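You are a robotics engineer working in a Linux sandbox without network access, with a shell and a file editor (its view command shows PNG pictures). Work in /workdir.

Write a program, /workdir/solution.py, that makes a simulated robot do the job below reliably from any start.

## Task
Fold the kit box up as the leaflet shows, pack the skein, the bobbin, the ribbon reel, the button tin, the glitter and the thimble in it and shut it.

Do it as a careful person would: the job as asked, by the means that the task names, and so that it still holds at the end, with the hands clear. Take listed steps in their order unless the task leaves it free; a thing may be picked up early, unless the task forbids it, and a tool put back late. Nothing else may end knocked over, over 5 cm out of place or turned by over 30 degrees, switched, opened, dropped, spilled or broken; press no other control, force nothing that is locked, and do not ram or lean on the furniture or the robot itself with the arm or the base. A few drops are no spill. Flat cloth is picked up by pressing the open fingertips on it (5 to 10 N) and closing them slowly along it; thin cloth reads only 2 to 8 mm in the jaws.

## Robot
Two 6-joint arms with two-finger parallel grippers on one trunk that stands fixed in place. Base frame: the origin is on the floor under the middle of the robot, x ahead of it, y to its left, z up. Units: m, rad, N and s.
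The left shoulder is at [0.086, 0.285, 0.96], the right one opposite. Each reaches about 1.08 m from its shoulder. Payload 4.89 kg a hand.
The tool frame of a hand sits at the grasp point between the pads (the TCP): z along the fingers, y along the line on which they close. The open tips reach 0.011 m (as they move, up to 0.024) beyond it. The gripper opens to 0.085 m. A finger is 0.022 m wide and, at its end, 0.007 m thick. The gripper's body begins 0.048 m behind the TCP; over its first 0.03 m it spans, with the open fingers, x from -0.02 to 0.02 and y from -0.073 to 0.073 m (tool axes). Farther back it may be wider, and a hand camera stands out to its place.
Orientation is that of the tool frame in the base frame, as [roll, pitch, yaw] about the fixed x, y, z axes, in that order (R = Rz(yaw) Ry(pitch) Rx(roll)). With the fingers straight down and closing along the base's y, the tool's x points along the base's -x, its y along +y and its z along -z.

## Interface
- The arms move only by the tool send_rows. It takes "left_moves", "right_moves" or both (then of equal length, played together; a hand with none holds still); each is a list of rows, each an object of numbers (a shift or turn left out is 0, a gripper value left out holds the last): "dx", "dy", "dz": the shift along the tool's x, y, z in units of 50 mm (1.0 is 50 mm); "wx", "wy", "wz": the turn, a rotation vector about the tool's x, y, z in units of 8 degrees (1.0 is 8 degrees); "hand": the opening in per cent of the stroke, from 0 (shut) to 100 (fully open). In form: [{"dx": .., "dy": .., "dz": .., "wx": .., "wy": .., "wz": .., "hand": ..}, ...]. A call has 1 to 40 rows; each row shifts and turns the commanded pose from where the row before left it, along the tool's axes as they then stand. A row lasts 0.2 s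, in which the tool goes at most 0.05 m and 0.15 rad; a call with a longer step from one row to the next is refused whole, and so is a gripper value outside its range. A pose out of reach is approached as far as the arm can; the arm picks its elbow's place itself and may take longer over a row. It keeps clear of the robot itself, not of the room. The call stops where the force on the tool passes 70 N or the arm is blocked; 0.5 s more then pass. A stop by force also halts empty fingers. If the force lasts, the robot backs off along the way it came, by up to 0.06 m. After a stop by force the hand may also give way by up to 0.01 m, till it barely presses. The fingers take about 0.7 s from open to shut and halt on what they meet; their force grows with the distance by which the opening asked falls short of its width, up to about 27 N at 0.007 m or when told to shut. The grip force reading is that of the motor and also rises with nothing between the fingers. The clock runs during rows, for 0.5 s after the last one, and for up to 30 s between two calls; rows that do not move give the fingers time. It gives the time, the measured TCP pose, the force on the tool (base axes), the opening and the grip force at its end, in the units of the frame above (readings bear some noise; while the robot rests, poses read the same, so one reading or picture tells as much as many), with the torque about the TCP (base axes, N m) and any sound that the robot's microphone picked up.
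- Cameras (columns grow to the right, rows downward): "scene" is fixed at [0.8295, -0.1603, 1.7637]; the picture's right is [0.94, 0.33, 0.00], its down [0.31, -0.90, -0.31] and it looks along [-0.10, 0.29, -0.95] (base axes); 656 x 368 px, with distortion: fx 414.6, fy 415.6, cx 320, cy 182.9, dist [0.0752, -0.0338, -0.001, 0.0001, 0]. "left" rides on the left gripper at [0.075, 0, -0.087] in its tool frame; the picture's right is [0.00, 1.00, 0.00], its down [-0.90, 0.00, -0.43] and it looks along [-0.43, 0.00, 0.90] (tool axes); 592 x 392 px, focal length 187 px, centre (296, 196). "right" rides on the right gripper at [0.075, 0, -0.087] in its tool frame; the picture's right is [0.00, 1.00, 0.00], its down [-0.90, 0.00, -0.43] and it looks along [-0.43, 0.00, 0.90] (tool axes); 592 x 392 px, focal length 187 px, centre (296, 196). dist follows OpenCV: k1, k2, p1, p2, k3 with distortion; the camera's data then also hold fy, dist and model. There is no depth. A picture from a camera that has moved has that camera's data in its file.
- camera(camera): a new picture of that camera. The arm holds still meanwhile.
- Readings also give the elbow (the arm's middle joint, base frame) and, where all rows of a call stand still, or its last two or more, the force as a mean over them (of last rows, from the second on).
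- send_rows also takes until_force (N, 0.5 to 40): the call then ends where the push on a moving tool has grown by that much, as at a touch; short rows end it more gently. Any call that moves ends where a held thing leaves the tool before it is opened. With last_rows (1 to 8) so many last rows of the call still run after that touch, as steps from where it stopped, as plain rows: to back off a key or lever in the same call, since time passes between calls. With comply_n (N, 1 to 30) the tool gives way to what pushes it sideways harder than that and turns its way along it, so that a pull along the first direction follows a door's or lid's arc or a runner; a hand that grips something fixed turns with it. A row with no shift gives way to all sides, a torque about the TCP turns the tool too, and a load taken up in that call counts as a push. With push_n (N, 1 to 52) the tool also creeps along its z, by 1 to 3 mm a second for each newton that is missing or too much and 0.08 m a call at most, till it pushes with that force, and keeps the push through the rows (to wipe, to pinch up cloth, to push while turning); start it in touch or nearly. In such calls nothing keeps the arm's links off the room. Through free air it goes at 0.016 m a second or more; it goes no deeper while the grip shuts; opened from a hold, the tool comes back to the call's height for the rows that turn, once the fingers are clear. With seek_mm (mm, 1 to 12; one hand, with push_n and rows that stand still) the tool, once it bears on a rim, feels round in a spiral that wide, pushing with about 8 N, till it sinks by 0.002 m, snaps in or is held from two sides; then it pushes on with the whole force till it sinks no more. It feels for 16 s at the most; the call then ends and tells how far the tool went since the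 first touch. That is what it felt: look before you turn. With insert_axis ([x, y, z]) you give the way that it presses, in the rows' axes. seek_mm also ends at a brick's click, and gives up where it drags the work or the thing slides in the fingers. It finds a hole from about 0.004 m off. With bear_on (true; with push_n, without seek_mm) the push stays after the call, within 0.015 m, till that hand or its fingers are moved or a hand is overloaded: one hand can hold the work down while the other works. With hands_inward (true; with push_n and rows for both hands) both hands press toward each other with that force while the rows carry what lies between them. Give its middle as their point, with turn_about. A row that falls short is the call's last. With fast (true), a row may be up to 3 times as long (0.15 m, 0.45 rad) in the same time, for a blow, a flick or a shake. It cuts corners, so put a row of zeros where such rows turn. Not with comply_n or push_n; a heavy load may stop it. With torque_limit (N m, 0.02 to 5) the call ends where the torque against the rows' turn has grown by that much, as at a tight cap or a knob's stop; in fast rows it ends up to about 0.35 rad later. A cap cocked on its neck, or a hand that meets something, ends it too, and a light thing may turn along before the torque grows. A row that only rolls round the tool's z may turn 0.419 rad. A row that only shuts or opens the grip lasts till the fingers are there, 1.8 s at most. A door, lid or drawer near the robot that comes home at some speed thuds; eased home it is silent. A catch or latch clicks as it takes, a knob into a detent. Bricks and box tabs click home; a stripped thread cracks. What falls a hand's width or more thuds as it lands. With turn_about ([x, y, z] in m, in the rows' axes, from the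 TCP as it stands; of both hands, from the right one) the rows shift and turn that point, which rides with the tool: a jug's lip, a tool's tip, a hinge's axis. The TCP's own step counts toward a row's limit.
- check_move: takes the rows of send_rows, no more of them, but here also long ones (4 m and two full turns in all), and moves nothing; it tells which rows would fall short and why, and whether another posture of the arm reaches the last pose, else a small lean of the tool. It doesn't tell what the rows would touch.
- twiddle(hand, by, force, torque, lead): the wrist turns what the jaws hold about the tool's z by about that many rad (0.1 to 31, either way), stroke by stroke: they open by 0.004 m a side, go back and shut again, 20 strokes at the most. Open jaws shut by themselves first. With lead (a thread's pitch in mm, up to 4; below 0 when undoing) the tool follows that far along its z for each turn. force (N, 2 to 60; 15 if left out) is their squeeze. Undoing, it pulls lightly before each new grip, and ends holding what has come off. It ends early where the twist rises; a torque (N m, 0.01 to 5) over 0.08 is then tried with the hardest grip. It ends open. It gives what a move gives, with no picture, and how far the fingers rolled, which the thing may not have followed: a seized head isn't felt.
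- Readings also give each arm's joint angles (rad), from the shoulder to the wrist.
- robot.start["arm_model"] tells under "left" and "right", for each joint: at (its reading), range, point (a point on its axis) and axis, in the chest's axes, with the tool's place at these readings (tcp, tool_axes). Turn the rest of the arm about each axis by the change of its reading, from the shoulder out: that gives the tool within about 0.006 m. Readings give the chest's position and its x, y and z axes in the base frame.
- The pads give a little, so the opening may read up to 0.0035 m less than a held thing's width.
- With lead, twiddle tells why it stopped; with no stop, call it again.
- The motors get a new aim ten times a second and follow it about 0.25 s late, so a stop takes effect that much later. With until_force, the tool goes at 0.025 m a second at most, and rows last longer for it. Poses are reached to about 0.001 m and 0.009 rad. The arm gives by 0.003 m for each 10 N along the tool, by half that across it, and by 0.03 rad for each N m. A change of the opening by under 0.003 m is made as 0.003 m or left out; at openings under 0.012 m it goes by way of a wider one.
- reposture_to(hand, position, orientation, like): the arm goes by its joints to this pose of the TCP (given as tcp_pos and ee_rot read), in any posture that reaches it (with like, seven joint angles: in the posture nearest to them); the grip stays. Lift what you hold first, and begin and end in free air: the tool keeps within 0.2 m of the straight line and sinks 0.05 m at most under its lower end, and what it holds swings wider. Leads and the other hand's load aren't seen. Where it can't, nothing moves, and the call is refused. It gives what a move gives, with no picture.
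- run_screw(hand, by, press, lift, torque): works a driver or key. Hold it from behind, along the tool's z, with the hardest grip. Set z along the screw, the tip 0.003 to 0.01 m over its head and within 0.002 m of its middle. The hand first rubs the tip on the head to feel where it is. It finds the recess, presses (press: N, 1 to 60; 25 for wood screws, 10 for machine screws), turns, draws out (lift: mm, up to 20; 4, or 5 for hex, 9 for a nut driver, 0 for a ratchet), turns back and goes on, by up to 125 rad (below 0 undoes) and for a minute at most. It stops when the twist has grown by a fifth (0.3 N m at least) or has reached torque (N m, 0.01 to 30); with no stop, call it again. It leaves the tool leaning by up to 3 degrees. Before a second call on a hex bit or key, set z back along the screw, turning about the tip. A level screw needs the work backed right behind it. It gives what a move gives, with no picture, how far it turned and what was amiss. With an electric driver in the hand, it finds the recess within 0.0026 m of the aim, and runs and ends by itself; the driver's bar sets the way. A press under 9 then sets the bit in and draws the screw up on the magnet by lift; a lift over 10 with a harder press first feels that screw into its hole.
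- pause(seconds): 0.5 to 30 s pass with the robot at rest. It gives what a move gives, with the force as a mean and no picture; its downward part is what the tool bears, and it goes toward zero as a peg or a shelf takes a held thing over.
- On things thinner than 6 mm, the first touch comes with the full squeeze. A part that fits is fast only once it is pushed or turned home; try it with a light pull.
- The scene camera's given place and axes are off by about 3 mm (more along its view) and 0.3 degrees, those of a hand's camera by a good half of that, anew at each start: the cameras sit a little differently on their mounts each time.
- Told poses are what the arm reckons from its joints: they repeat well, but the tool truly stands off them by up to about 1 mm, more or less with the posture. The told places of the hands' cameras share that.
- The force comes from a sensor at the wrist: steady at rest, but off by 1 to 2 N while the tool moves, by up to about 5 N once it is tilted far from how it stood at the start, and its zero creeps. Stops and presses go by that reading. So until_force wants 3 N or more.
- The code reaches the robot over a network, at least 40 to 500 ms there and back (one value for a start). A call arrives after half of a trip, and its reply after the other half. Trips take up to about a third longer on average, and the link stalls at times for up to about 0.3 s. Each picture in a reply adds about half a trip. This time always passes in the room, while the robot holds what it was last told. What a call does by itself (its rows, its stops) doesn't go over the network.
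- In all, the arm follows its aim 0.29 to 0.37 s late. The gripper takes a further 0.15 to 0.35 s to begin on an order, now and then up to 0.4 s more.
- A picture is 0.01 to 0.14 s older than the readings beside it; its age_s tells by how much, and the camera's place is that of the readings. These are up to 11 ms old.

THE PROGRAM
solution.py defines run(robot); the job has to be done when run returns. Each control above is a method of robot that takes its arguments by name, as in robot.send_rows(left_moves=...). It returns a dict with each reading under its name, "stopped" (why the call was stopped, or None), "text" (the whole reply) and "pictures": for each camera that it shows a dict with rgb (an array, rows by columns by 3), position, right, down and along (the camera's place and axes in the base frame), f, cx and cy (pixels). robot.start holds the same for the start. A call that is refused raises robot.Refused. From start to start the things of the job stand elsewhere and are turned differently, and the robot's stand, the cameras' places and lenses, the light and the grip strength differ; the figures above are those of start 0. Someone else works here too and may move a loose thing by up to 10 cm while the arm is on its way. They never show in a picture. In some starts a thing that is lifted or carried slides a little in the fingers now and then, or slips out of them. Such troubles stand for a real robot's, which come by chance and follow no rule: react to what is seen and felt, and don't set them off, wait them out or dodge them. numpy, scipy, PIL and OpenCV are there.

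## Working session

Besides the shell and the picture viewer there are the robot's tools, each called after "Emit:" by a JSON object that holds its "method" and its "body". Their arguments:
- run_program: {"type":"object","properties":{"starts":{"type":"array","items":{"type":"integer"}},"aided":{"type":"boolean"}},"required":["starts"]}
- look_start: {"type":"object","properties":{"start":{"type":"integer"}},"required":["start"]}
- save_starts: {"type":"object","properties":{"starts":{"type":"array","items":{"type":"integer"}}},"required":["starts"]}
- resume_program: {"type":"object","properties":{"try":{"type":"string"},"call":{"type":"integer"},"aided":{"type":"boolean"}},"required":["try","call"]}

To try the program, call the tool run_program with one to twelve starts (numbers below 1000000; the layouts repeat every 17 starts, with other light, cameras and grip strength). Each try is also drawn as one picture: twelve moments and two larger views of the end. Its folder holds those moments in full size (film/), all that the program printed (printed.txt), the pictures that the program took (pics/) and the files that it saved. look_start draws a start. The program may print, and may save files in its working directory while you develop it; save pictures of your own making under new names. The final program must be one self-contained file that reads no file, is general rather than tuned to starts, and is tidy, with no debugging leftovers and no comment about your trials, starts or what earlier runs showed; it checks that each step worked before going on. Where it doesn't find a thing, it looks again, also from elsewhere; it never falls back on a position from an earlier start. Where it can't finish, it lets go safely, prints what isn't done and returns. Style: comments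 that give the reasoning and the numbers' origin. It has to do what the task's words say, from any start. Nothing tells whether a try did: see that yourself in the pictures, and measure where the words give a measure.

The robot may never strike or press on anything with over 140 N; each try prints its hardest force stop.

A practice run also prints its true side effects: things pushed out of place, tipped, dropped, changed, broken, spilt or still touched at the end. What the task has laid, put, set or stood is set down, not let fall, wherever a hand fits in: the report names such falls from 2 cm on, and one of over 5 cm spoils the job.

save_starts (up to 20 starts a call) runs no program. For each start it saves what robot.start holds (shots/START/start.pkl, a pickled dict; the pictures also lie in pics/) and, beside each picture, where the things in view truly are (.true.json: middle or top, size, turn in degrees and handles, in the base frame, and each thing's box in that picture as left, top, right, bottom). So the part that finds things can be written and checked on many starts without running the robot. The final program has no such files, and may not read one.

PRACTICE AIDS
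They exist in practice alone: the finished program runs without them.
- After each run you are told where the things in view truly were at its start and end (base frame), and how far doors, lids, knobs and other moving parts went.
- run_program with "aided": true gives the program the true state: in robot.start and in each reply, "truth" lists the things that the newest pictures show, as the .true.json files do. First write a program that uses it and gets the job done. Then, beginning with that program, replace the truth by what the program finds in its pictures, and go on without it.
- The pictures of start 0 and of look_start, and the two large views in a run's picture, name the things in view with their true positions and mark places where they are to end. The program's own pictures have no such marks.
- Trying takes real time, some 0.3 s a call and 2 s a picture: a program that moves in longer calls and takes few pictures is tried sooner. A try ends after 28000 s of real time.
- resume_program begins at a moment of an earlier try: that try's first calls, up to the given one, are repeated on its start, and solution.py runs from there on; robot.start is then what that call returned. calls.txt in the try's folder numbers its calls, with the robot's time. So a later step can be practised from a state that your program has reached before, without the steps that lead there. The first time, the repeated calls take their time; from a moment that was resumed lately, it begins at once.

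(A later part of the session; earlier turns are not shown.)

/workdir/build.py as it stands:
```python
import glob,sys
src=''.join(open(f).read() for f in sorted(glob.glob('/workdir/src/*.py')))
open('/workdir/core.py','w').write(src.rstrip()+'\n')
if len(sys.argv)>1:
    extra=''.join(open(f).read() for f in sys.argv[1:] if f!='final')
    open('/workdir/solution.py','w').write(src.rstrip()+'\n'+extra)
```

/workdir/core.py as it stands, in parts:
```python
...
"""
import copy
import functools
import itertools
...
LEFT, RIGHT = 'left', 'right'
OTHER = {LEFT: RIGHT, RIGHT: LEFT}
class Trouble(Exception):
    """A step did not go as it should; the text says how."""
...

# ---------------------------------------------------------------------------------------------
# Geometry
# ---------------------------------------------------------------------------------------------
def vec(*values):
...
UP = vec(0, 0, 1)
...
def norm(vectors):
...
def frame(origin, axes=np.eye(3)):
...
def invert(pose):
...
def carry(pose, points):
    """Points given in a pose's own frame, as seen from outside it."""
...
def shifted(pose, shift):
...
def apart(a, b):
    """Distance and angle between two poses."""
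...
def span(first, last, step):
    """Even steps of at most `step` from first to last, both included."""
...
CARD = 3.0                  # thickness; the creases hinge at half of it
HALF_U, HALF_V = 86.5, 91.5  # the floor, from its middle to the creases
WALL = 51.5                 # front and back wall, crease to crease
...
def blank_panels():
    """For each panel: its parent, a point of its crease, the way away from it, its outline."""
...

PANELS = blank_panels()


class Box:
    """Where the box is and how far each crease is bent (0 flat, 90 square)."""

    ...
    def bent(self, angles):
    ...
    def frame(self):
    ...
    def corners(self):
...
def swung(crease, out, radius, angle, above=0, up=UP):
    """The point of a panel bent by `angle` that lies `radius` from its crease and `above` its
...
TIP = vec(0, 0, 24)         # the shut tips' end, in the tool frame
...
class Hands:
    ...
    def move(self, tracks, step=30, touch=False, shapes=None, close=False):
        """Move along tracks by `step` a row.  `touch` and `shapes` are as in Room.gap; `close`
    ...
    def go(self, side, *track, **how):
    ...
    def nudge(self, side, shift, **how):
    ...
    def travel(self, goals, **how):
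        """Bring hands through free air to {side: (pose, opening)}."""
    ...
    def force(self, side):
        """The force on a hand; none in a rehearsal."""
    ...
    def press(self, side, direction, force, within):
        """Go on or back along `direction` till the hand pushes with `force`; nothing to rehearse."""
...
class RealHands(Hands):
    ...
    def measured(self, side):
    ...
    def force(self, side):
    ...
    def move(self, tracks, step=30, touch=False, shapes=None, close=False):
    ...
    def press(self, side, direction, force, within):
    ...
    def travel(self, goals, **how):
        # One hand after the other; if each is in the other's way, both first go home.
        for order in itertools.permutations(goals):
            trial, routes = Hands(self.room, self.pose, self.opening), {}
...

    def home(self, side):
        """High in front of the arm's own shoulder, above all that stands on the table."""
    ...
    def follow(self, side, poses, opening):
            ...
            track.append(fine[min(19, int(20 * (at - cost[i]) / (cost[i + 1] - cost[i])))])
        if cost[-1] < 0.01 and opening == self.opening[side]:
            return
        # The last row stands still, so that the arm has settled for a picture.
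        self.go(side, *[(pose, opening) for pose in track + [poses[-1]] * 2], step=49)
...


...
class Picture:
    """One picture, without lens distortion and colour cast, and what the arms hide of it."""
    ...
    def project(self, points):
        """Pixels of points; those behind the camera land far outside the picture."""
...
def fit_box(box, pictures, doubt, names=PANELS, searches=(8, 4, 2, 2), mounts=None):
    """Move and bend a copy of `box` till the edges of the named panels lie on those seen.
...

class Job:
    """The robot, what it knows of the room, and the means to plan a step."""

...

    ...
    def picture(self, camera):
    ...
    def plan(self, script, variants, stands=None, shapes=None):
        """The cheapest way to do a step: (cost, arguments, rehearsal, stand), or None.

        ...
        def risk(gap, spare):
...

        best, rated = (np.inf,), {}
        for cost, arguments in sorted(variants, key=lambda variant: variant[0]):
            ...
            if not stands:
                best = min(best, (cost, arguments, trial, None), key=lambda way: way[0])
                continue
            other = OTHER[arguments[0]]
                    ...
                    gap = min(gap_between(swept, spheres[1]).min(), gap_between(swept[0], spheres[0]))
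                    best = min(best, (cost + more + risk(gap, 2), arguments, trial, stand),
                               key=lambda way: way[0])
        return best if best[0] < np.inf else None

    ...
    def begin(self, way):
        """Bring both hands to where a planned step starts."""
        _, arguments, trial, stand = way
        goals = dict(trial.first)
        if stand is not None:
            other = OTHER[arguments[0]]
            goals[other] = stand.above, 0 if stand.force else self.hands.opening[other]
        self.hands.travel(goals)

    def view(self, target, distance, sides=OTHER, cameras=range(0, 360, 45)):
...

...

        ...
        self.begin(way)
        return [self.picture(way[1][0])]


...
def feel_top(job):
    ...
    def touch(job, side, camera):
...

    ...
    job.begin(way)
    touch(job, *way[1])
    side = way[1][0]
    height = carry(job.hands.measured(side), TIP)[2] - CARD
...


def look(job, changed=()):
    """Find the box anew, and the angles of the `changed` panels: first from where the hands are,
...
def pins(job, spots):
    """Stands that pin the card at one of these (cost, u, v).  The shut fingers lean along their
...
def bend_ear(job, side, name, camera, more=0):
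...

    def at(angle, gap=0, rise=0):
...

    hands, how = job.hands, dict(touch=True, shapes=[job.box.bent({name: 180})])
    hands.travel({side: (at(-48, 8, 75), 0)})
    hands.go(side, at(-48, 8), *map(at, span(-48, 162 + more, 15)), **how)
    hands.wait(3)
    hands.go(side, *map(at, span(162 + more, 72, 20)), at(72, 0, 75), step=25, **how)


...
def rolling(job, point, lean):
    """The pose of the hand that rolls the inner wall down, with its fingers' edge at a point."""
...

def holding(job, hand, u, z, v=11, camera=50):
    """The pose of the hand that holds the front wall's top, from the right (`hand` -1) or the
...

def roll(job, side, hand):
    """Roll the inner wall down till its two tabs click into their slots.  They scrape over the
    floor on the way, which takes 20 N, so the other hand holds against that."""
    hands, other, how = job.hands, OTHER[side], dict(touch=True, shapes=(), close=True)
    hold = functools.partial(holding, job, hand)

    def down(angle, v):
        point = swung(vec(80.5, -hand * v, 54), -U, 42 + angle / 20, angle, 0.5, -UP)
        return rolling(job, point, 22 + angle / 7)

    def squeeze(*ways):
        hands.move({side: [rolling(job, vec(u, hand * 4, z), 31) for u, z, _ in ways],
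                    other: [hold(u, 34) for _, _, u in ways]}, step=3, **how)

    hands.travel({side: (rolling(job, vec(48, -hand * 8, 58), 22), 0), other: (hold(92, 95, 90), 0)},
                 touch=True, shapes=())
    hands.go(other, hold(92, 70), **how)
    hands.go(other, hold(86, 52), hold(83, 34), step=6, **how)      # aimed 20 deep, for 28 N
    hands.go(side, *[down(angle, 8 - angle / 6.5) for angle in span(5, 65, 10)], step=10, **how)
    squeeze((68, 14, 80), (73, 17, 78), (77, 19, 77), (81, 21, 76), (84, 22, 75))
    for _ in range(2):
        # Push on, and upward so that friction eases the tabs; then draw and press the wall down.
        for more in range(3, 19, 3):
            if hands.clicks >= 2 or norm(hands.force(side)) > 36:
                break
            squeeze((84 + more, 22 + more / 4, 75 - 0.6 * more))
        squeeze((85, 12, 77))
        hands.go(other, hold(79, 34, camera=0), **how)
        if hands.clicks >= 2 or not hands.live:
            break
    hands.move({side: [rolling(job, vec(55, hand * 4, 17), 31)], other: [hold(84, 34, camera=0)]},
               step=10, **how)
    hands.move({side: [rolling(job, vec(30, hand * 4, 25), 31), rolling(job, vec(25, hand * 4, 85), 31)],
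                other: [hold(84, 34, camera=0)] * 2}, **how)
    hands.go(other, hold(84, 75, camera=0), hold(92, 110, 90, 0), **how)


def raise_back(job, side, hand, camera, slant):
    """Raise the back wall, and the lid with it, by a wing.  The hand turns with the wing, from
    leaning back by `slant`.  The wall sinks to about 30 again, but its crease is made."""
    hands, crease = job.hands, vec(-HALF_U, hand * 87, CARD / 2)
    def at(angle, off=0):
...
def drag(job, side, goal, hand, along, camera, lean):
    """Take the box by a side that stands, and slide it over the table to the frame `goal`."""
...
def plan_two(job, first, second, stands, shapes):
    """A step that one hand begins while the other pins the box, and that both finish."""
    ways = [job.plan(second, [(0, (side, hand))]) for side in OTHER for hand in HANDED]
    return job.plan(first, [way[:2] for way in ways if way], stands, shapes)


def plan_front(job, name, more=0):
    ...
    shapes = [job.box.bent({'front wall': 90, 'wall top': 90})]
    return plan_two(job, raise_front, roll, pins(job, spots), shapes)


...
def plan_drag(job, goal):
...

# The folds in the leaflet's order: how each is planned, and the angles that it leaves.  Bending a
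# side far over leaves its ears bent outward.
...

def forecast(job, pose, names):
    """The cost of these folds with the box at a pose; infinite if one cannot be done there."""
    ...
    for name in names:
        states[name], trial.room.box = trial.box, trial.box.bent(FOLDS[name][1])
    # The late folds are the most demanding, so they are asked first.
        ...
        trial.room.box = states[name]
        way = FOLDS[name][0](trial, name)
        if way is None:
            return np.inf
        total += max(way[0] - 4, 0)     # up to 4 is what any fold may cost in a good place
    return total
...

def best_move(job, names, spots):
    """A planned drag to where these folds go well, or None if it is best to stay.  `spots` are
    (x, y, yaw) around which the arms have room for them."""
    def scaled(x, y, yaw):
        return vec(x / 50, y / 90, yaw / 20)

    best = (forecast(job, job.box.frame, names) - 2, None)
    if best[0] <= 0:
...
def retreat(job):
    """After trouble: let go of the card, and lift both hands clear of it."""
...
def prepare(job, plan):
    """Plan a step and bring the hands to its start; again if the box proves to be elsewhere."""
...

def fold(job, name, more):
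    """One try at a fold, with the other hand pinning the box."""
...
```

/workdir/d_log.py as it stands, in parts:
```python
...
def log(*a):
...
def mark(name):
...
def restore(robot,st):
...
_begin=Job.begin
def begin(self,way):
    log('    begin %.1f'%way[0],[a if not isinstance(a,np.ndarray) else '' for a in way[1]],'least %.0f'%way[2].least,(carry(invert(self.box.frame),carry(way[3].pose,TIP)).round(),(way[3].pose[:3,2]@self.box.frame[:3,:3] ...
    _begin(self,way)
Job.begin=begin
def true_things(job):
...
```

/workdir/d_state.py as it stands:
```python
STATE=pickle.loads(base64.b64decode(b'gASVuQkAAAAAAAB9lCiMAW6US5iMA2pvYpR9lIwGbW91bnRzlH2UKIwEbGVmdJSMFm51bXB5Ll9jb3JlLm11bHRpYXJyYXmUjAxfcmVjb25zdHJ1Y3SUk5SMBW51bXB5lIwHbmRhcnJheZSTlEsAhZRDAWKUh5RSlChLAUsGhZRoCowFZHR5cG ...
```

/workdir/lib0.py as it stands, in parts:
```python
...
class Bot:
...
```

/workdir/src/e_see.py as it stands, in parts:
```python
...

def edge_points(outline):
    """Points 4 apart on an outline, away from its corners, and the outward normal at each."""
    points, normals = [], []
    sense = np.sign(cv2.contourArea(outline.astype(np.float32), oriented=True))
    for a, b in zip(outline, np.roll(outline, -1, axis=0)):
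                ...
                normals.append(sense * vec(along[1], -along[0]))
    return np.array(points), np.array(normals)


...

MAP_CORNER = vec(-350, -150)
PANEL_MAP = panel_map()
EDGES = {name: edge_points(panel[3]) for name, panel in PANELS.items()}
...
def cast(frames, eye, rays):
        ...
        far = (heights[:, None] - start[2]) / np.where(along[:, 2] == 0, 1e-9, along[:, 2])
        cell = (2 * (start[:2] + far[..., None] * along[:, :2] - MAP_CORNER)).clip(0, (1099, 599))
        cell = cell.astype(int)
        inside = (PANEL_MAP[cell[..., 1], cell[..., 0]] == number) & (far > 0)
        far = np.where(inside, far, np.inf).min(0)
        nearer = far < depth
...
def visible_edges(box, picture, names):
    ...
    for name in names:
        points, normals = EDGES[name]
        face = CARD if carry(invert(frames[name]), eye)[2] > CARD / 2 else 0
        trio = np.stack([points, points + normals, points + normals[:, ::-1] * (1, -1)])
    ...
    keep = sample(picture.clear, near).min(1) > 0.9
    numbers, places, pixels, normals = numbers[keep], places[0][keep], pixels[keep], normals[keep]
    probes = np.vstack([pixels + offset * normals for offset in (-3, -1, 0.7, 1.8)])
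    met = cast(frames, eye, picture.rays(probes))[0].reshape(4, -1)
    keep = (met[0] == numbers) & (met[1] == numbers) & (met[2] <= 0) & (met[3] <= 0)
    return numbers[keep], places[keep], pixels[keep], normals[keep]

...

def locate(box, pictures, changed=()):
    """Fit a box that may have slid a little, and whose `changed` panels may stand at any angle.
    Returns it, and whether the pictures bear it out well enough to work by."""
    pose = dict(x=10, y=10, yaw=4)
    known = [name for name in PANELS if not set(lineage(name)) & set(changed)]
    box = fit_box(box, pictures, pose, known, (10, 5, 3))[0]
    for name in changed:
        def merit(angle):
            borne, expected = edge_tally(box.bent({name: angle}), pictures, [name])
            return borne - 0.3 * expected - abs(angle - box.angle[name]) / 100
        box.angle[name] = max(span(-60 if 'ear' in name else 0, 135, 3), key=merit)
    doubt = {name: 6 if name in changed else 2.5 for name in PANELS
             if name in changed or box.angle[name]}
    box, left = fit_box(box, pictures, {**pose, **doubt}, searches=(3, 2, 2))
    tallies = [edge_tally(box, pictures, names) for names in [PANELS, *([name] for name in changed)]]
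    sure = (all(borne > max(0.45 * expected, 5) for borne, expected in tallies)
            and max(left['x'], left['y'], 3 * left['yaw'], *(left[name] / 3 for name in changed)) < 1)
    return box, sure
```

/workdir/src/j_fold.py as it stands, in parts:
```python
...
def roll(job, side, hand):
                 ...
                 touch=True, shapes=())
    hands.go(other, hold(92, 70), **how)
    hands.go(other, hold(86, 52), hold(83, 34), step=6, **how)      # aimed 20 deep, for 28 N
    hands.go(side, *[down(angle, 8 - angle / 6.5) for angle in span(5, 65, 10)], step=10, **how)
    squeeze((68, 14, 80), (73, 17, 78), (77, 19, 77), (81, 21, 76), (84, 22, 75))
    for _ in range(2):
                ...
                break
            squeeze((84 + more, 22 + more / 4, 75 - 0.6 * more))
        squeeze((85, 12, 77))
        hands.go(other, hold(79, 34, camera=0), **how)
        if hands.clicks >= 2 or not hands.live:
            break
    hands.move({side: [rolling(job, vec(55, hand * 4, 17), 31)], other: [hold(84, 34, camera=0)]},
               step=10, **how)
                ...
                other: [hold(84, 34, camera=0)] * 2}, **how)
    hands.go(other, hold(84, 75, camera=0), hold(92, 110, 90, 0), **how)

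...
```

```bash
cd /workdir; cat runs/039*/log.txt | cut -c1-200
```

```text
153 t268 L[36.5  8.8 54.2] F[ 2. -1.  2.] w0  
    off l [-1.4  0.6  0.4] [ 0.   0.1 -0.2]
154 t273 R[ 97.3 -85.7  97.1] F[ 1.  0. -1.] w0  
    off r [-0.2  0.4 -0.1] [-0.1 -0.2  0.1]
155 t274 R[97.9 -6.8 73. ] F[ 1. -1.  1.] w0  
156 t276 l[35.5  9.4 53. ] F[-4.  3. -5.] w0 R[91.5 -8.2 54.9] F[ 6. -5. 29.] w0  
157 t278 L[49.7  0.   8.7] F[-4.  2.  4.] w0 r[91.2 -7.6 53. ] F[ 1. -4. 26.] w0  
158 t281 L[65.8 -3.1 15.6] F[-21.  -1.   1.] w0 R[91.5 -9.3 54.4] F[23. -1. 25.] w0  
159 t282 L[69.6 -3.7 16.7] F[-19.  -1.   0.] w0 R[89.2 -9.4 54.5] F[23.  0. 26.] w0  ['heard: click, click']
160 t284 L[69.8 -2.8  8.8] F[-14.   0.   6.] w0 R[89.1 -9.3 54.4] F[13. -4. 27.] w0  
161 t286 l[70.7 -3.7  8.4] F[-10.  -1.   4.] w0 R[83.8 -6.5 54.8] F[ 4. -7. 28.] w0  
162 t288 L[44.7 -2.9 10.6] F[ 2. -0. -2.] w0 R[85.7 -6.3 54.6] F[-2. -8. 27.] w0  
163 t290 L[14.9 -2.9 78.4] F[ 1. -0. -2.] w0 R[85.6 -6.1 54.6] F[-2. -7. 27.] w0  
164 t291 R[ 91.4 -83.9 113.1] F[ 0. -0. -0.] w0  
165   pic left true@[1.9 2.7] -2.6 tilt0 rs=90 rfe=90 rbe=92 ls=90 lbe=92 fw=89 wt=91 iw=88
166   pic right true@[1.9 2.7] -2.6 tilt0 rs=90 rfe=90 rbe=92 ls=90 lbe=92 fw=89 wt=91 iw=88
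```

```bash
cd /workdir; cat > recs.py <<'E'
from dev import *
import re
def load(run):
    """list of dicts with pic, box (belief), truth"""
    run=glob.glob(f'/workdir/runs/{run}*')[0]; rec=pickle.load(open(run+'/rec.pkl','rb'))
    files=sorted(f[:-4] for f in glob.glob(run+'/pics/*.png') if '/000_' not in f)
    js=[json.load(open(f+'.json')) if __import__('os').path.exists(f+'.json') else None for f in files]
    out=[]; k=0
    for r in rec:
        cam,s=list(r['pictures'].items())[0]
        while k<len(files) and not (files[k].endswith(cam) and (cam=='scene' or np.allclose(js[k]['position'],s['position'],atol=2e-4))): k+=1
        if k>=len(files): break
        s=dict(s,rgb=cv2.imread(files[k]+'.png')[:,:,::-1].copy()); k+=1
        b=None
        if r['box']: b=Box(*r['box'][:2]); b.angle=dict(r['box'][2])
        tt=r.get('truth') or []; tt=tt.get('things',tt) if isinstance(tt,dict) else tt
        out.append(dict(n=r['n'],pic=Picture(s,cam,arms_of(r),copy.deepcopy(r['mounts'])),box=b,truth={t['name']:t for t in tt},file=files[k-1],r=r))
    return out
TNAME={'right side':'left side','left side':'right side','right front ear':'left front ear','left front ear':'right front ear','right back ear':'left back ear','left back ear':'right back ear','right wing':'left lid wing','left wing':'right lid wing','flap':'lid flap'}
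def true_box(e):
    b=e['box'].bent({}); t=e['truth']['kit box']; b.origin[:2]=1000*vec(*t['centre'][:2]); b.yaw=t['yaw']-90
    for n in PANELS:
        t=e['truth'].get('kit box '+TNAME.get(n,n))
        if t and 'now' in t: b.angle[n]=t['now']
    return b
E
cat > tmp/t1.py <<'E'
import sys; sys.path.insert(0,'/workdir')
from recs import *
E=load('036_start5'); print([(e['n'],e['pic'].camera) for e in E[-10:]])
ims=[]
for e in [E[-8],E[-7],E[-6],E[-4]]:
    b=true_box(e); b=fit_box(b,[e['pic']],dict(x=2,y=2,yaw=1))[0]
    im=draw(e['pic'],b,3,False); c=e['pic'].project(carry(b.frame,(60,0,30)))*3
    for n,cs in b.corners().items():
        if n in('wall top',):
            for p in e['pic'].project(cs): cv2.circle(im,tuple(np.round((p+.5)*3-.5).astype(int).tolist()),2,(255,0,0),-1)
    x0=int(np.clip(c[0]-400,0,im.shape[1]-800)); y0=int(np.clip(c[1]-280,0,im.shape[0]-560)); ims.append(im[y0:y0+560,x0:x0+800])
sheet(ims,2)
E
export OMP_NUM_THREADS=1 OPENBLAS_NUM_THREADS=1; python3 tmp/t1.py
```

```text
[(144, 'left'), (145, 'right'), (173, 'left'), (174, 'right'), (178, 'left'), (179, 'scene'), (181, 'left'), (183, 'left'), (187, 'left'), (190, 'left')]
```

View /workdir/tmp/a.png

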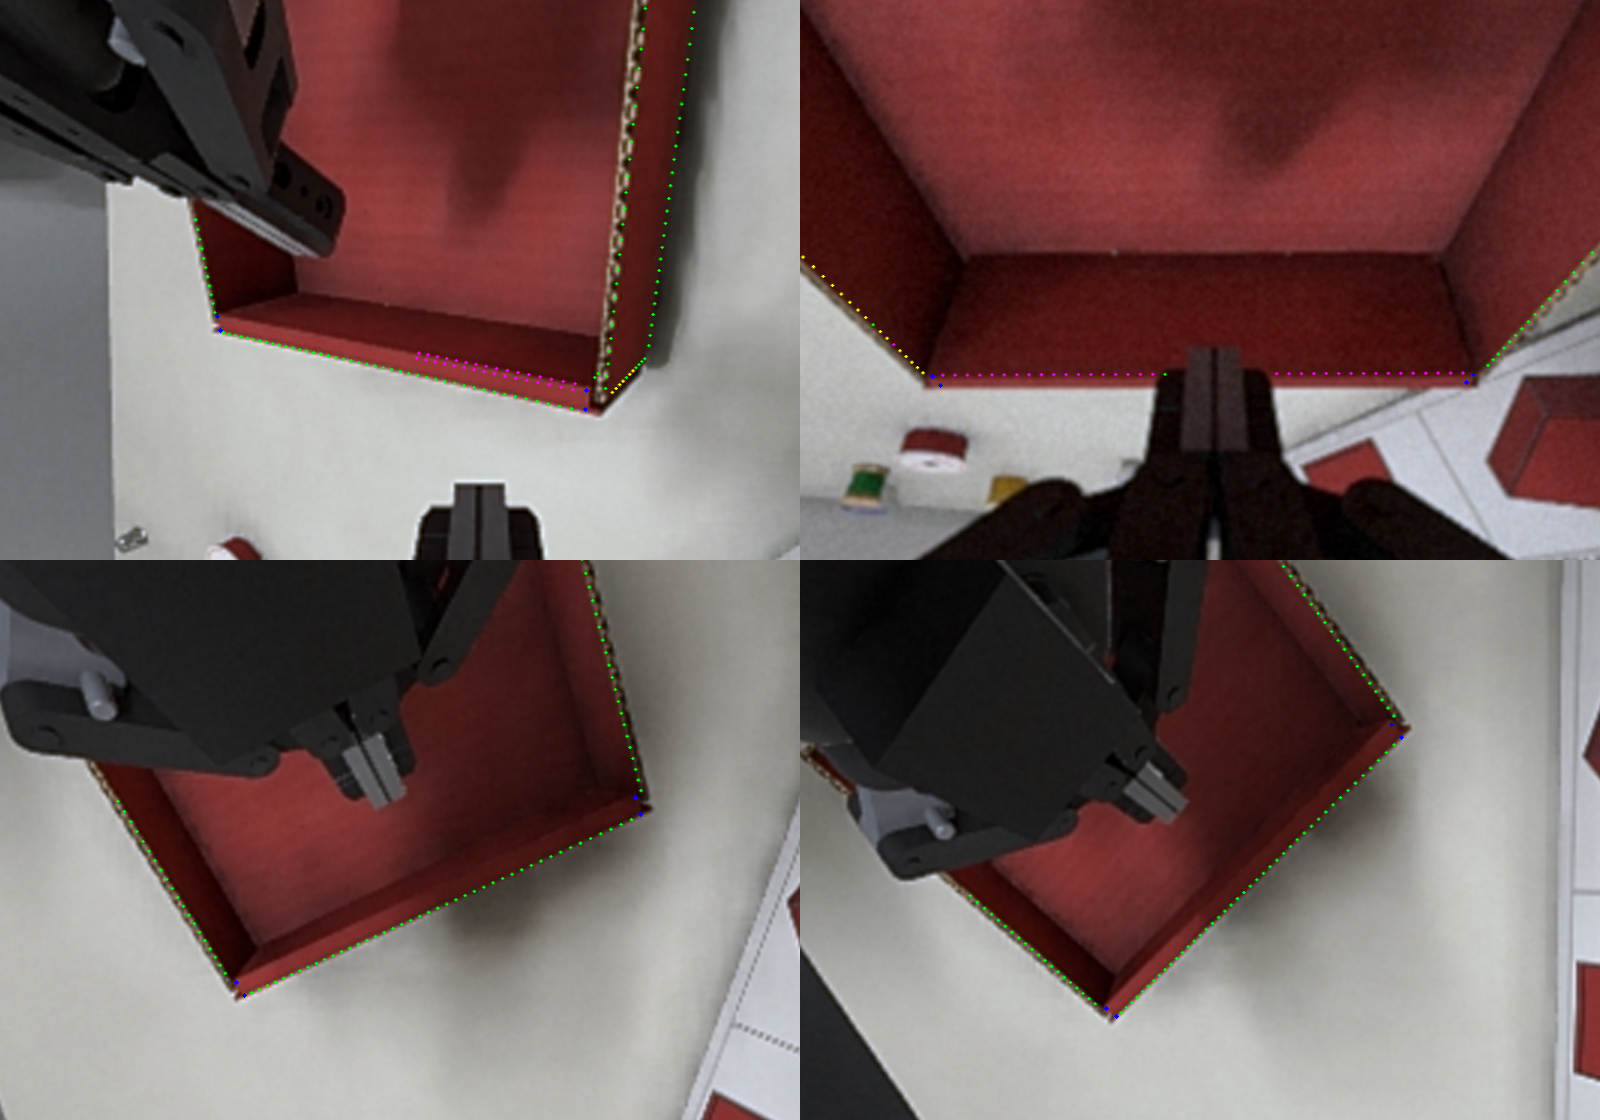

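```bash
cd /workdir; python3 - <<'E'
p='src/e_see.py'; s=open(p).read()
s=s.replace('''def edge_points(outline):
    """Points 4 apart on an outline, away from its corners, and the outward normal at each."""
''','''def edge_points(outline):
    """Points 4 apart on an outline, away from its corners, the outward normal at each, and whether
    the card is cut there rather than creased."""
''')
s=s.replace('''    return np.array(points), np.array(normals)
''','''    points, normals = np.array(points), np.array(normals)
    return points, normals, panel_at(points + normals) == 0
''')
s=s.replace('''MAP_CORNER = vec(-350, -150)
''','''def panel_at(points):
    cell = (2 * (points - MAP_CORNER)).clip(0, (1099, 599)).astype(int)
    return PANEL_MAP[cell[..., 1], cell[..., 0]]


MAP_CORNER = vec(-350, -150)
''')
s=s.replace('''        cell = (2 * (start[:2] + far[..., None] * along[:, :2] - MAP_CORNER)).clip(0, (1099, 599))
        cell = cell.astype(int)
        inside = (PANEL_MAP[cell[..., 1], cell[..., 0]] == number) & (far > 0)
''','''        inside = (panel_at(start[:2] + far[..., None] * along[:, :2]) == number) & (far > 0)
''')
s=s.replace("points, normals = EDGES[name]\n","points, normals, _ = EDGES[name]\n")
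s=s.replace('''    numbers, places, pixels, normals = numbers[keep], places[0][keep], pixels[keep], normals[keep]
''','''    cut = np.concatenate([EDGES[name][2] for name in names])[keep]
    numbers, places, pixels, normals = numbers[keep], places[0][keep], pixels[keep], normals[keep]
''')
s=s.replace('''    keep = (met[0] == numbers) & (met[1] == numbers) & (met[2] <= 0) & (met[3] <= 0)
''','''    # A cut edge is brown, but a crease is red all round and shows only against something else.
    keep = (met[0] == numbers) & (met[1] == numbers) & (met[2] <= 0) & (met[3] <= 0)
    keep &= cut | (met[3] == 0)
''')
old=s[s.index("def locate("):]
new='''def locate(box, pictures, changed=()):
    """Fit a box that may have slid a little, and whose `changed` panels may stand at any angle.
    Returns it, and whether the pictures bear it out well enough to work by."""
    riders = {key: [] for key in (None, *changed)}
    for name in PANELS:
        riders[next((key for key in lineage(name) if key in changed), None)].append(name)
    pose = dict(x=10, y=10, yaw=4)
    box = fit_box(box, pictures, pose, riders[None], (10, 5, 3))[0]
    for name in changed:
        # The front wall's three creases are bent alike, and spring back alike.
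        alike = riders[name] if name == 'front wall' else [name]

        def merit(trial):
            borne, expected = edge_tally(trial, pictures, riders[name])
            return borne - 0.3 * expected - abs(trial.angle[name] - box.angle[name]) / 100

        angles = span(-60 if 'ear' in name else 0, 93 if 'wall' in name else 135, 3)
        box = max((box.bent(dict.fromkeys(alike, angle)) for angle in angles), key=merit)
    doubt = {name: 6 if name in changed else 2.5 for name in PANELS
             if name in changed or box.angle[name]}
    box, left = fit_box(box, pictures, {**pose, **doubt}, searches=(3, 2, 2))
    tallies = [edge_tally(box, pictures, names) for names in [PANELS, *map(riders.get, changed)]]
    sure = (all(borne > max(0.45 * expected, 5) for borne, expected in tallies)
            and max(left['x'], left['y'], 3 * left['yaw'], *(left[name] / 3 for name in changed)) < 1)
    return box, sure


'''
s=s.replace(old,new); open(p,'w').write(s)
p='src/j_fold.py'; s=open(p).read()
s=s.replace("hands.go(other, hold(92, 70), **how)","hands.go(other, hold(94, 70), **how)")
s=s.replace("hold(86, 52), hold(83, 34), step=6","hold(88, 52), hold(85, 34), step=6")
s=s.replace("squeeze((68, 14, 80), (73, 17, 78), (77, 19, 77), (81, 21, 76), (84, 22, 75))","squeeze((70, 14, 82), (75, 17, 80), (79, 19, 79), (83, 21, 78), (86, 22, 77))")
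s=s.replace("squeeze((84 + more, 22 + more / 4, 75 - 0.6 * more))","squeeze((86 + more, 22 + more / 4, 77 - 0.6 * more))")
s=s.replace("squeeze((85, 12, 77))","squeeze((87, 12, 79))").replace("hold(79, 34, camera=0)","hold(81, 34, camera=0)").replace("hold(84, 34, camera=0)","hold(86, 34, camera=0)").replace("hold(84, 75, camera=0)","hold(86, 75, camera=0)")
open(p,'w').write(s)
E
python3 build.py; cat > tmp/t1.py <<'E'
import sys; sys.path.insert(0,'/workdir')
from recs import *
def short(n): return ''.join(w[0] for w in n.split()) if ' ' in n else n
for run in ('036_start0','036_start5','036_start11'):
  E=load(run)[-8:]
  for sel in ([0,1],[0,1,2],[2],[4]):
    e=E[0]; b=e['box'].bent({'right front ear':90,'left front ear':90,'front wall':90,'wall top':90,'inner wall':90})
    t=time.time(); b,sure=locate(b,[E[i]['pic'] for i in sel],['front wall']); tb=true_box(e)
    print(run,sel,sure,carry(invert(b.frame),tb.origin)[:2],round(tb.yaw-b.yaw,1),' '.join(f"{short(n)}={a:.0f}/{tb.angle[n]:.0f}" for n,a in b.angle.items() if abs(a)>1 and 'ear' not in n),round(time.time()-t,2))
E
export OMP_NUM_THREADS=1 OPENBLAS_NUM_THREADS=1; python3 tmp/t1.py
```

```text
036_start0 [0, 1] False [-1.68 -2.32] -0.4 rs=87/89 ls=91/89 fw=92/89 wt=93/89 iw=93/90 0.24
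036_start0 [0, 1, 2] False [-1.35 -2.3 ] -0.3 rs=87/89 ls=91/89 fw=91/89 wt=90/89 iw=90/90 0.37
036_start0 [2] False [-6.59 -2.03] -0.4 rs=88/89 ls=91/89 fw=69/89 wt=69/89 iw=69/90 0.14
036_start0 [4] False [-0.29 -2.08] -0.4 rs=88/89 ls=91/89 fw=90/89 wt=90/89 iw=90/90 0.14
036_start5 [0, 1] True [-1.76 -0.39] -0.0 rs=88/89 ls=89/89 fw=91/89 wt=93/91 iw=93/88 0.27
036_start5 [0, 1, 2] True [-2.   -0.39] -0.0 rs=89/89 ls=89/89 fw=91/89 wt=93/91 iw=93/88 0.41
036_start5 [2] False [1.55 1.09] 0.0 rs=91/89 ls=88/89 fw=87/89 wt=87/91 iw=87/88 0.14
036_start5 [4] False [1.52 1.1 ] 0.1 rs=91/89 ls=88/89 fw=87/89 wt=87/91 iw=87/88 0.14
036_start11 [0, 1] True [ 0.1  -1.22] -0.0 rs=89/90 ls=92/90 fw=54/52 wt=53/52 iw=53/50 0.24
036_start11 [0, 1, 2] True [ 0.97 -1.11] -0.1 rs=89/90 ls=91/90 fw=53/52 wt=52/52 iw=51/50 0.39
036_start11 [2] True [0.87 0.13] 0.0 rs=91/90 ls=90/90 fw=53/52 wt=51/52 iw=51/50 0.15
036_start11 [4] False [ 3.84 -0.01] -0.1 rs=90/90 ls=90/90 fw=49/52 wt=49/52 iw=49/50 0.13
```

```bash
cd /workdir; python3 - <<'E'
p='src/j_fold.py'; s=open(p).read()
old=s[s.index("def roll(job"):s.index("def raise_back")]
new='''def roll(job, side, hand):
    """Bring the other hand onto the front wall's top, and roll the inner wall down."""
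    other, how = OTHER[side], dict(touch=True, shapes=(), close=True)
    job.hands.travel({side: (rolling(job, vec(48, -hand * 8, 58), 22), 0),
                      other: (holding(job, hand, 92, 95, 90), 0)}, touch=True, shapes=())
    job.hands.go(other, holding(job, hand, 94, 70), **how)
    job.hands.go(other, holding(job, hand, 88, 52), holding(job, hand, *HOLD), step=6, **how)
    roll_down(job, side, hand)


def catch_front(job, side, hand):
    """Push a front wall that has sprung back upright again, and slip onto its top."""
    def behind(angle, gap=0, rise=0):
        u, _, z = swung(vec(HALF_U, 0, CARD / 2), U, WALL, angle)
        return holding(job, hand, u + 7 + gap, z - 14 + rise)

    now, how = job.box.angle['front wall'], dict(touch=True, shapes=())
    job.hands.travel({side: (behind(now, 16, 85), 0)})
    job.hands.go(side, behind(now, 16), *map(behind, span(now, 92, 8)), step=15, **how)
    job.hands.go(side, holding(job, hand, 91, 51), holding(job, hand, 87, 52),
                 holding(job, hand, *HOLD), step=5, **how)


def roll_again(job, side, hand):
    """Bring the other hand onto the inner wall, and roll that down."""
    other = OTHER[side]
    job.hands.travel({side: (holding(job, hand, *HOLD), 0),
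                      other: (rolling(job, vec(20, -hand * 25, 115), 22), 0)}, touch=True, shapes=())
    job.hands.go(other, rolling(job, vec(44, -hand * 8, 70), 22), touch=True, shapes=(), close=True)
    roll_down(job, other, hand)


def roll_down(job, side, hand):
    """Roll the inner wall down till its two tabs click into their slots.  They scrape over the
    floor on the way, which takes 20 N, and the other hand holds against that."""
    hands, other, how = job.hands, OTHER[side], dict(touch=True, shapes=(), close=True)
    hold, clicks = functools.partial(holding, job, hand), job.hands.clicks

    def down(angle, v):
        point = swung(vec(80.5, -hand * v, 54), -U, 42 + angle / 20, angle, 0.5, -UP)
        return rolling(job, point, 22 + angle / 7)

    def squeeze(*ways):
        hands.move({side: [rolling(job, vec(u, hand * 4, z), 31) for u, z, _ in ways],
                    other: [hold(u, HOLD[1]) for _, _, u in ways]}, step=3, **how)

    hands.go(side, *[down(angle, 8 - angle / 6.5) for angle in span(5, 65, 10)], step=10, **how)
    squeeze((70, 14, 82), (75, 17, 80), (79, 19, 79), (83, 21, 78), (86, 22, 77))
    for _ in range(2 if hands.live else 1):
        # Push on, and upward so that friction eases the tabs; then draw and press the wall down.
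        for more in range(3, 19, 3):
            if hands.clicks >= clicks + 2 or norm(hands.force(side)) > 36:
                break
            squeeze((86 + more, 22 + more / 4, 77 - 0.6 * more))
        squeeze((87, 12, 79))
        hands.go(other, hold(81, HOLD[1], camera=0), **how)
        if hands.clicks >= clicks + 2:
            break
    # The inner hand leaves first, as a wall that has not locked would spring up against it.
    hands.move({side: [rolling(job, vec(u, hand * 4, z), 31) for u, z in ((60, 17), (28, 25), (25, 85))],
                other: [hold(86, HOLD[1], camera=0)] * 3}, step=15, **how)
    hands.go(other, hold(86, 75, camera=0), hold(92, 110, 90, 0), **how)


'''
s=s.replace(old,new)
s=s.replace('''def holding(job, hand, u, z''','''HOLD = (85, 34)     # u and z to aim the holding hand at: 20 into the wall's top, for 28 N


def holding(job, hand, u, z''')
s=s.replace('''    hands.travel({side: (at(-48, 8, 75), 0)})
    hands.go(side, at(-48, 8), *map(at, span(-48, 162 + more, 15)), **how)
''','''    first = min(job.box.angle[name] - 8, 30)
    hands.travel({side: (at(first, 8, 75), 0)})
    hands.go(side, at(first, 8), *map(at, span(first, 162 + more, 15)), **how)
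''')
open(p,'w').write(s)

p='src/d_hands.py'; s=open(p).read()
s=s.replace('''        # One hand after the other; if each is in the other's way, both first go home.
''','''        goals = {side: (pose, opening) for side, (pose, opening) in goals.items()
                 if max(apart(self.pose[side], pose)) > 0.1 or opening != self.opening[side]}
        # One hand after the other; if each is in the other's way, both first go home.
''')
s=s.replace('''        if cost[-1] < 0.01 and opening == self.opening[side]:
            return
''','')
open(p,'w').write(s)

p='src/h_plan.py'; s=open(p).read()
s=s.replace('''class Job:
''','''# A planned step: the script's arguments, the hands that rehearsed it, the idle hand's stand, and
# the script that both hands go on with, if any.
Way = collections.namedtuple('Way', 'cost script arguments trial stand sequel', defaults=[None] * 5)


class Job:
''')
s=s.replace('''"""The cheapest way to do a step: (cost, arguments, rehearsal, stand), or None.''','''"""The cheapest Way to do a step, or None.''')
s=s.replace("best, rated = (np.inf,), {}","best, rated = Way(np.inf), {}")
s=s.replace("best[0]","best.cost")
s=s.replace('''                best = min(best, (cost, arguments, trial, None), key=lambda way: way[0])
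''','''                best = Way(cost, script, arguments, trial) if cost < best.cost else best
''')
s=s.replace('''                    best = min(best, (cost + more + risk(gap, 2), arguments, trial, stand),
                               key=lambda way: way[0])
''','''                    total = cost + more + risk(gap, 2)
                    best = Way(total, script, arguments, trial, stand) if total < best.cost else best
''')
s=s.replace('''        _, arguments, trial, stand = way
        goals = dict(trial.first)
        if stand is not None:
            other = OTHER[arguments[0]]
            goals[other] = stand.above, 0 if stand.force else self.hands.opening[other]
''','''        goals = dict(way.trial.first)
        if way.stand is not None:
            other = OTHER[way.arguments[0]]
            goals[other] = way.stand.above, 0 if way.stand.force else self.hands.opening[other]
''')
s=s.replace("self.picture(way[1][0])","self.picture(way.arguments[0])")
open(p,'w').write(s)
p='src/a_head.py'; s=open(p).read()
s=s.replace("import copy\n","import collections\nimport copy\n"); open(p,'w').write(s)
p='src/i_look.py'; s=open(p).read()
s=s.replace("touch(job, *way[1])","touch(job, *way.arguments)").replace("side = way[1][0]","side = way.arguments[0]")
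open(p,'w').write(s)

p='src/k_steps.py'; s=open(p).read()
s=s.replace('''    return job.plan(first, [way[:2] for way in ways if way], stands, shapes)
''','''    way = job.plan(first, [(way.cost, way.arguments) for way in ways if way], stands, shapes)
    return way and way._replace(sequel=second)
''')
s=s.replace('''    return plan_two(job, raise_front, roll, pins(job, spots), shapes)
''','''    scripts = (raise_front, roll) if job.box.angle['wall top'] < 15 else (catch_front, roll_again)
    return plan_two(job, *scripts, pins(job, spots), shapes)
''')
old=s[s.index("# The folds in the leaflet's order"):s.index("# ---------------------------------------------------------------------------------------------\n# Where the box")]
new='''# A fold: how it is planned, the angles that it leaves, and the least angle that will do for each
# panel that is looked at afterwards.
Fold = collections.namedtuple('Fold', 'plan angles least')


def leaflet_folds():
    """The folds in the leaflet's order."""
    folds = {}
    for hand in (RIGHT, LEFT):
        # Bending a side far over presses its ears on the floor, which leaves them bent outward.
        side, ears = f'{hand} side', (f'{hand} front ear', f'{hand} back ear')
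        folds[side] = Fold(plan_bend, {side: 90, **dict.fromkeys(ears, -40)},
                           {side: 82, **dict.fromkeys(ears, -90)})
    for ear in (f'{hand} {end} ear' for end in ('front', 'back') for hand in (RIGHT, LEFT)):
        folds[ear] = Fold(plan_ear, {ear: 90}, {ear: 80})
    folds['front wall'] = Fold(plan_front, dict.fromkeys(LOCKED, 89.5), {'front wall': 80})
    for wing in ('right wing', 'left wing'):
        folds[wing] = Fold(plan_bend, {wing: 90}, {wing: 84})
    folds['flap'] = Fold(plan_bend, {'flap': 70}, {'flap': 52})
    folds['back wall'] = Fold(plan_back, {'back wall': 32, 'lid': 1}, {'back wall': 18})
    folds['lid'] = Fold(plan_shut, {'back wall': 90, 'lid': 91, 'flap': 90}, {'back wall': 80})
    return folds


FOLDS = leaflet_folds()


'''
s=s.replace(old,new)
s=s.replace("FOLDS[name][1]","FOLDS[name].angles").replace("FOLDS[name][0]","FOLDS[name].plan").replace("way[0] - 4","way.cost - 4")
open(p,'w').write(s)

p='src/b_box.py'; s=open(p).read()
s=s.replace('''PANELS = blank_panels()
''','''PANELS = blank_panels()
# What stands square and fast once the inner wall's tabs are in their slots.
LOCKED = ('right side', 'left side', 'right front ear', 'left front ear', 'front wall', 'wall top',
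          'inner wall')
''')
open(p,'w').write(s)
p='src/e_see.py'; s=open(p).read()
s=s.replace('''    doubt = {name: 6 if name in changed else 2.5 for name in PANELS
             if name in changed or box.angle[name]}
''','''    fast = LOCKED if box.angle['inner wall'] > 80 and 'front wall' not in changed else ()
    doubt = {name: 6 if name in changed else 2.5 for name in PANELS
             if name in changed or box.angle[name] and name not in fast}
''')
open(p,'w').write(s)

p='src/m_job.py'; s=open(p).read()
old=s[s.index("def fold(job"):]
new='''def play(job, way):
    """Do a planned fold, with the other hand pinning the box."""
    hands, stand, pinning = job.hands, way.stand, OTHER[way.arguments[0]]
    hands.go(pinning, shifted(stand.pose, 6 * UP))
    # Leaning fingers give as much again as the arm does.
    hands.nudge(pinning, -(6 + 1.25 * stand.force / hands.STIFFNESS) * UP, step=9)
    hands.press(pinning, -UP, stand.force, 8)
    way.script(job, *way.arguments)
    hands.go(pinning, shifted(stand.pose, 4 * UP), stand.above, step=20)
    if way.sequel:
        way.sequel(job, *way.arguments)


def fold(job, name):
    """Make a fold and see that it has taken; if not, again and further."""
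    plan, angles, least = FOLDS[name]
    more = 0
    for _ in range(4):
        try:
            if plan(job, name, more) is None:
                make_room(job, [name])
            play(job, prepare(job, lambda: plan(job, name, more)))
            job.box.angle.update(angles)
        except Trouble as trouble:
            print(f'The {name} gave trouble: {trouble}')
            retreat(job)
        look(job, list(least))
        short = max(angle - job.box.angle[panel] for panel, angle in least.items())
        if short <= 0:
            if name == 'front wall':
                job.box.angle.update(angles)
            return
        print(f'The {name} is {short:.0f} degrees short')
        if short < 25:
            more = min(more + 5, 10)
    raise Trouble(f'the {name} could not be folded')


def make_room(job, names):
    """Slide the box to where these folds can be done, unless they can be done where it is."""
    way = best_move(job, names)
    if way is not None:
        goal = way.arguments[1]
        way = prepare(job, lambda: plan_drag(job, goal))
        drag(job, *way.arguments)
        look(job)


'''
s=s.replace(old,new); open(p,'w').write(s)
p='src/k_steps.py'; s=open(p).read()
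s=s.replace('''def best_move(job, names, spots):
    """A planned drag to where these folds go well, or None if it is best to stay.  `spots` are
    (x, y, yaw) around which the arms have room for them."""
    def scaled(x, y, yaw):
        return vec(x / 50, y / 90, yaw / 20)

''','''def best_move(job, names):
    """A planned drag to where these folds go well, or None if it is best to stay."""
    def scaled(x, y, yaw):
        return vec(x / 50, y / 90, yaw / 20)

    spots = next(spots for stage, spots in STAGES if names[-1] in stage)
''')
s=s.replace('''def forecast(job''','''# Runs of folds that are best done in one place, and the (x, y, yaw) where to begin the search for
# it: there the arms' model has most room for them.
STAGES = [(list(FOLDS)[:7], [(600, 100, 0)]),
          (list(FOLDS)[7:11], [(670, 100, 10), (660, 250, -35)]),
          (list(FOLDS)[11:], [(540, 150, 40), (640, 0, -30)])]


def forecast(job''')
open(p,'w').write(s)
p='d_log.py'; s=open(p).read()
old=s[s.index("def begin(self,way):"):s.index("Job.begin=begin")]
new='''def begin(self,way):
    log('    begin %.1f'%way.cost,way.script.__name__,[a if not isinstance(a,np.ndarray) else '' for a in way.arguments],'least %.0f'%way.trial.least,(carry(invert(self.box.frame),carry(way.stand.pose,TIP)).round(),(way.stand.pose[:3,2]@self.box.frame[:3,:3]).round(2).tolist()) if way.stand and way.stand.force else '')
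    _begin(self,way)
'''
s=s.replace(old,new)
s+='''
def print(*a): log('PRINT',*a); builtins.print(*a)
'''
open(p,'w').write(s)
E
python3 - <<'E'
import pickle,base64,sys
sys.path.insert(0,'/workdir')
st=pickle.load(open('/workdir/runs/036_start11/states.pkl','rb'))['left back ear']; st['n']=163
open('/workdir/d_state.py','w').write('\nSTATE=pickle.loads(base64.b64decode(%r))\n'%base64.b64encode(pickle.dumps(st)))
E
cat > d_x.py <<'E'
@guarded
def run(robot):
    job=restore(robot,STATE)
    for s in OTHER: job.hands.pose[s]=job.hands.measured(s)
    job.box.angle.update(FOLDS['front wall'].angles)
    look(job,['front wall'])
    fold(job,'front wall'); mark('front wall')
    make_room(job,STAGES[1][0]); mark('moved2')
    for name in STAGES[1][0]:
        fold(job,name); mark(name)
    make_room(job,['lid']); mark('moved3')
    fold(job,'lid'); mark('lid')
E
python3 build.py d_log.py d_state.py d_x.py; python3 -m pyflakes core.py 2>&1 | head
```

```text
python3.13: No module named pyflakes
```

Emit:
{"method": "resume_program", "body": {"try": "036_start11", "call": 163, "aided": true}}

```text
start 11: the program ran to its end; ended at 605 s after 171 calls; force stops 0; side effects: none; picture: runs/040_start11/film.png
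truly, at the start (base frame, m): kit box middle [0.549, 0.365, 0.741], turned 101.0 degrees; skein middle [0.895, 0.345, 0.756], turned 115.0 degrees; kit box inside top [0.548, 0.364, 0.743], turned 101.0 degrees; bobbin middle [0.79, 0.295, 0.753], turned -52.0 degrees; ribbon reel middle [0.892, 0.237, 0.749], turned -12.0 degrees; button tin middle [0.799, 0.21, 0.75], turned -106.0 degrees; glitter middle [0.895, 0.527, 0.752], turned 159.0 degrees; thimble middle [0.915, 0.421, 0.751], turned -44.0 degrees; kit box right back ear middle [0.417, 0.457, 0.741], turned to 0.0 degrees (shut 90.0, open 0.0); kit box back wall middle [0.439, 0.343, 0.741], turned to -0.0 degrees (shut 90.0, open 0.0); kit box right side middle [0.526, 0.48, 0.741], turned to 0.0 degrees (shut 90.0, open 0.0); kit box right lid wing middle [0.31, 0.426, 0.741], turned to 0.0 degrees (shut 90.0, open 0.0); kit box lid middle [0.334, 0.322, 0.741], turned to 0.0 degrees (shut 90.0, open 0.0); kit box left back ear middle [0.463, 0.228, 0.741], turned to 0.0 degrees (shut 90.0, open 0.0); kit box right front ear middle [0.637, 0.502, 0.741], turned to -0.0 degrees (shut 90.0, open 0.0); kit box left side middle [0.572, 0.25, 0.741], turned to 0.0 degrees (shut 90.0, open 0.0)
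truly, at the end (base frame, m): kit box middle [0.534, 0.231, 0.741], turned -160.0 degrees; skein middle [0.895, 0.345, 0.756], turned 115.0 degrees; kit box inside top [0.534, 0.229, 0.743], turned -160.0 degrees; bobbin middle [0.79, 0.295, 0.753], turned -52.0 degrees; ribbon reel middle [0.892, 0.237, 0.749], turned -12.0 degrees; button tin middle [0.799, 0.21, 0.75], turned -106.0 degrees; glitter middle [0.895, 0.527, 0.752], turned 159.0 degrees; thimble middle [0.915, 0.421, 0.751], turned -44.0 degrees; kit box right side middle [0.447, 0.2, 0.767], turned to 89.6 degrees (shut 90.0, open 0.0); kit box lid flap middle [0.557, 0.165, 0.957], turned to 21.7 degrees (shut 90.0, open 0.0); kit box right lid wing middle [0.479, 0.126, 0.859], turned to 90.5 degrees (shut 90.0, open 0.0); kit box wall top middle [0.506, 0.31, 0.792], turned to 93.2 degrees (shut 90.0, open 0.0); kit box inner wall middle [0.507, 0.306, 0.767], turned to 86.0 degrees (shut 90.0, open 0.0); kit box front wall middle [0.505, 0.313, 0.767], turned to 89.5 degrees (shut 90.0, open 0.0); kit box right back ear middle [0.502, 0.131, 0.767], turned to 88.6 degrees (shut 90.0, open 0.0); kit box lid middle [0.567, 0.136, 0.861], turned to 52.1 degrees (shut 90.0, open 0.0)
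truly, parts that move: kit box right back ear turns from 90 (shut) to 0 (open) degrees: 0 at the start, 0 to 93 on the way, 88.6 at the end; kit box back wall turns from 90 (shut) to 0 (open) degrees: -0 at the start, -0.2 to 90.5 on the way, 51 at the end; kit box right side turns from 90 (shut) to 0 (open) degrees: 0 at the start, 0 to 90 on the way, 89.6 at the end; kit box right lid wing turns from 90 (shut) to 0 (open) degrees: 0 at the start, 0 to 157.5 on the way, 90.5 at the end; kit box lid turns from 90 (shut) to 0 (open) degrees: 0 at the start, -0.4 to 86.9 on the way, 52.1 at the end; kit box left back ear turns from 90 (shut) to 0 (open) degrees: 0 at the start, 0 to 92.2 on the way, 91.6 at the end; kit box right front ear turns from 90 (shut) to 0 (open) degrees: -0 at the start, -0 to 105.5 on the way, 89.6 at the end; kit box left side turns from 90 (shut) to 0 (open) degrees: 0 at the start, 0 to 90 on the way, 89.7 at the end
The right wing is 72 degrees short
Traceback (most recent call last):
  File "solution.py", line 1961, in run
    try: f(robot)
         ~^^^^^^^
  File "solution.py", line 2008, in run
    fold(job,'lid'); mark('lid')
    ~~~~^^^^^^^^^^^
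  File "solution.py", line 1881, in fold
    look(job, list(least))
    ~~~~^^^^^^^^^^^^^^^^^^
  File "solution.py", line 1337, in look
    raise Trouble('the box was not seen well enough')
<run_path>.Trouble: the box was not seen well enough
```

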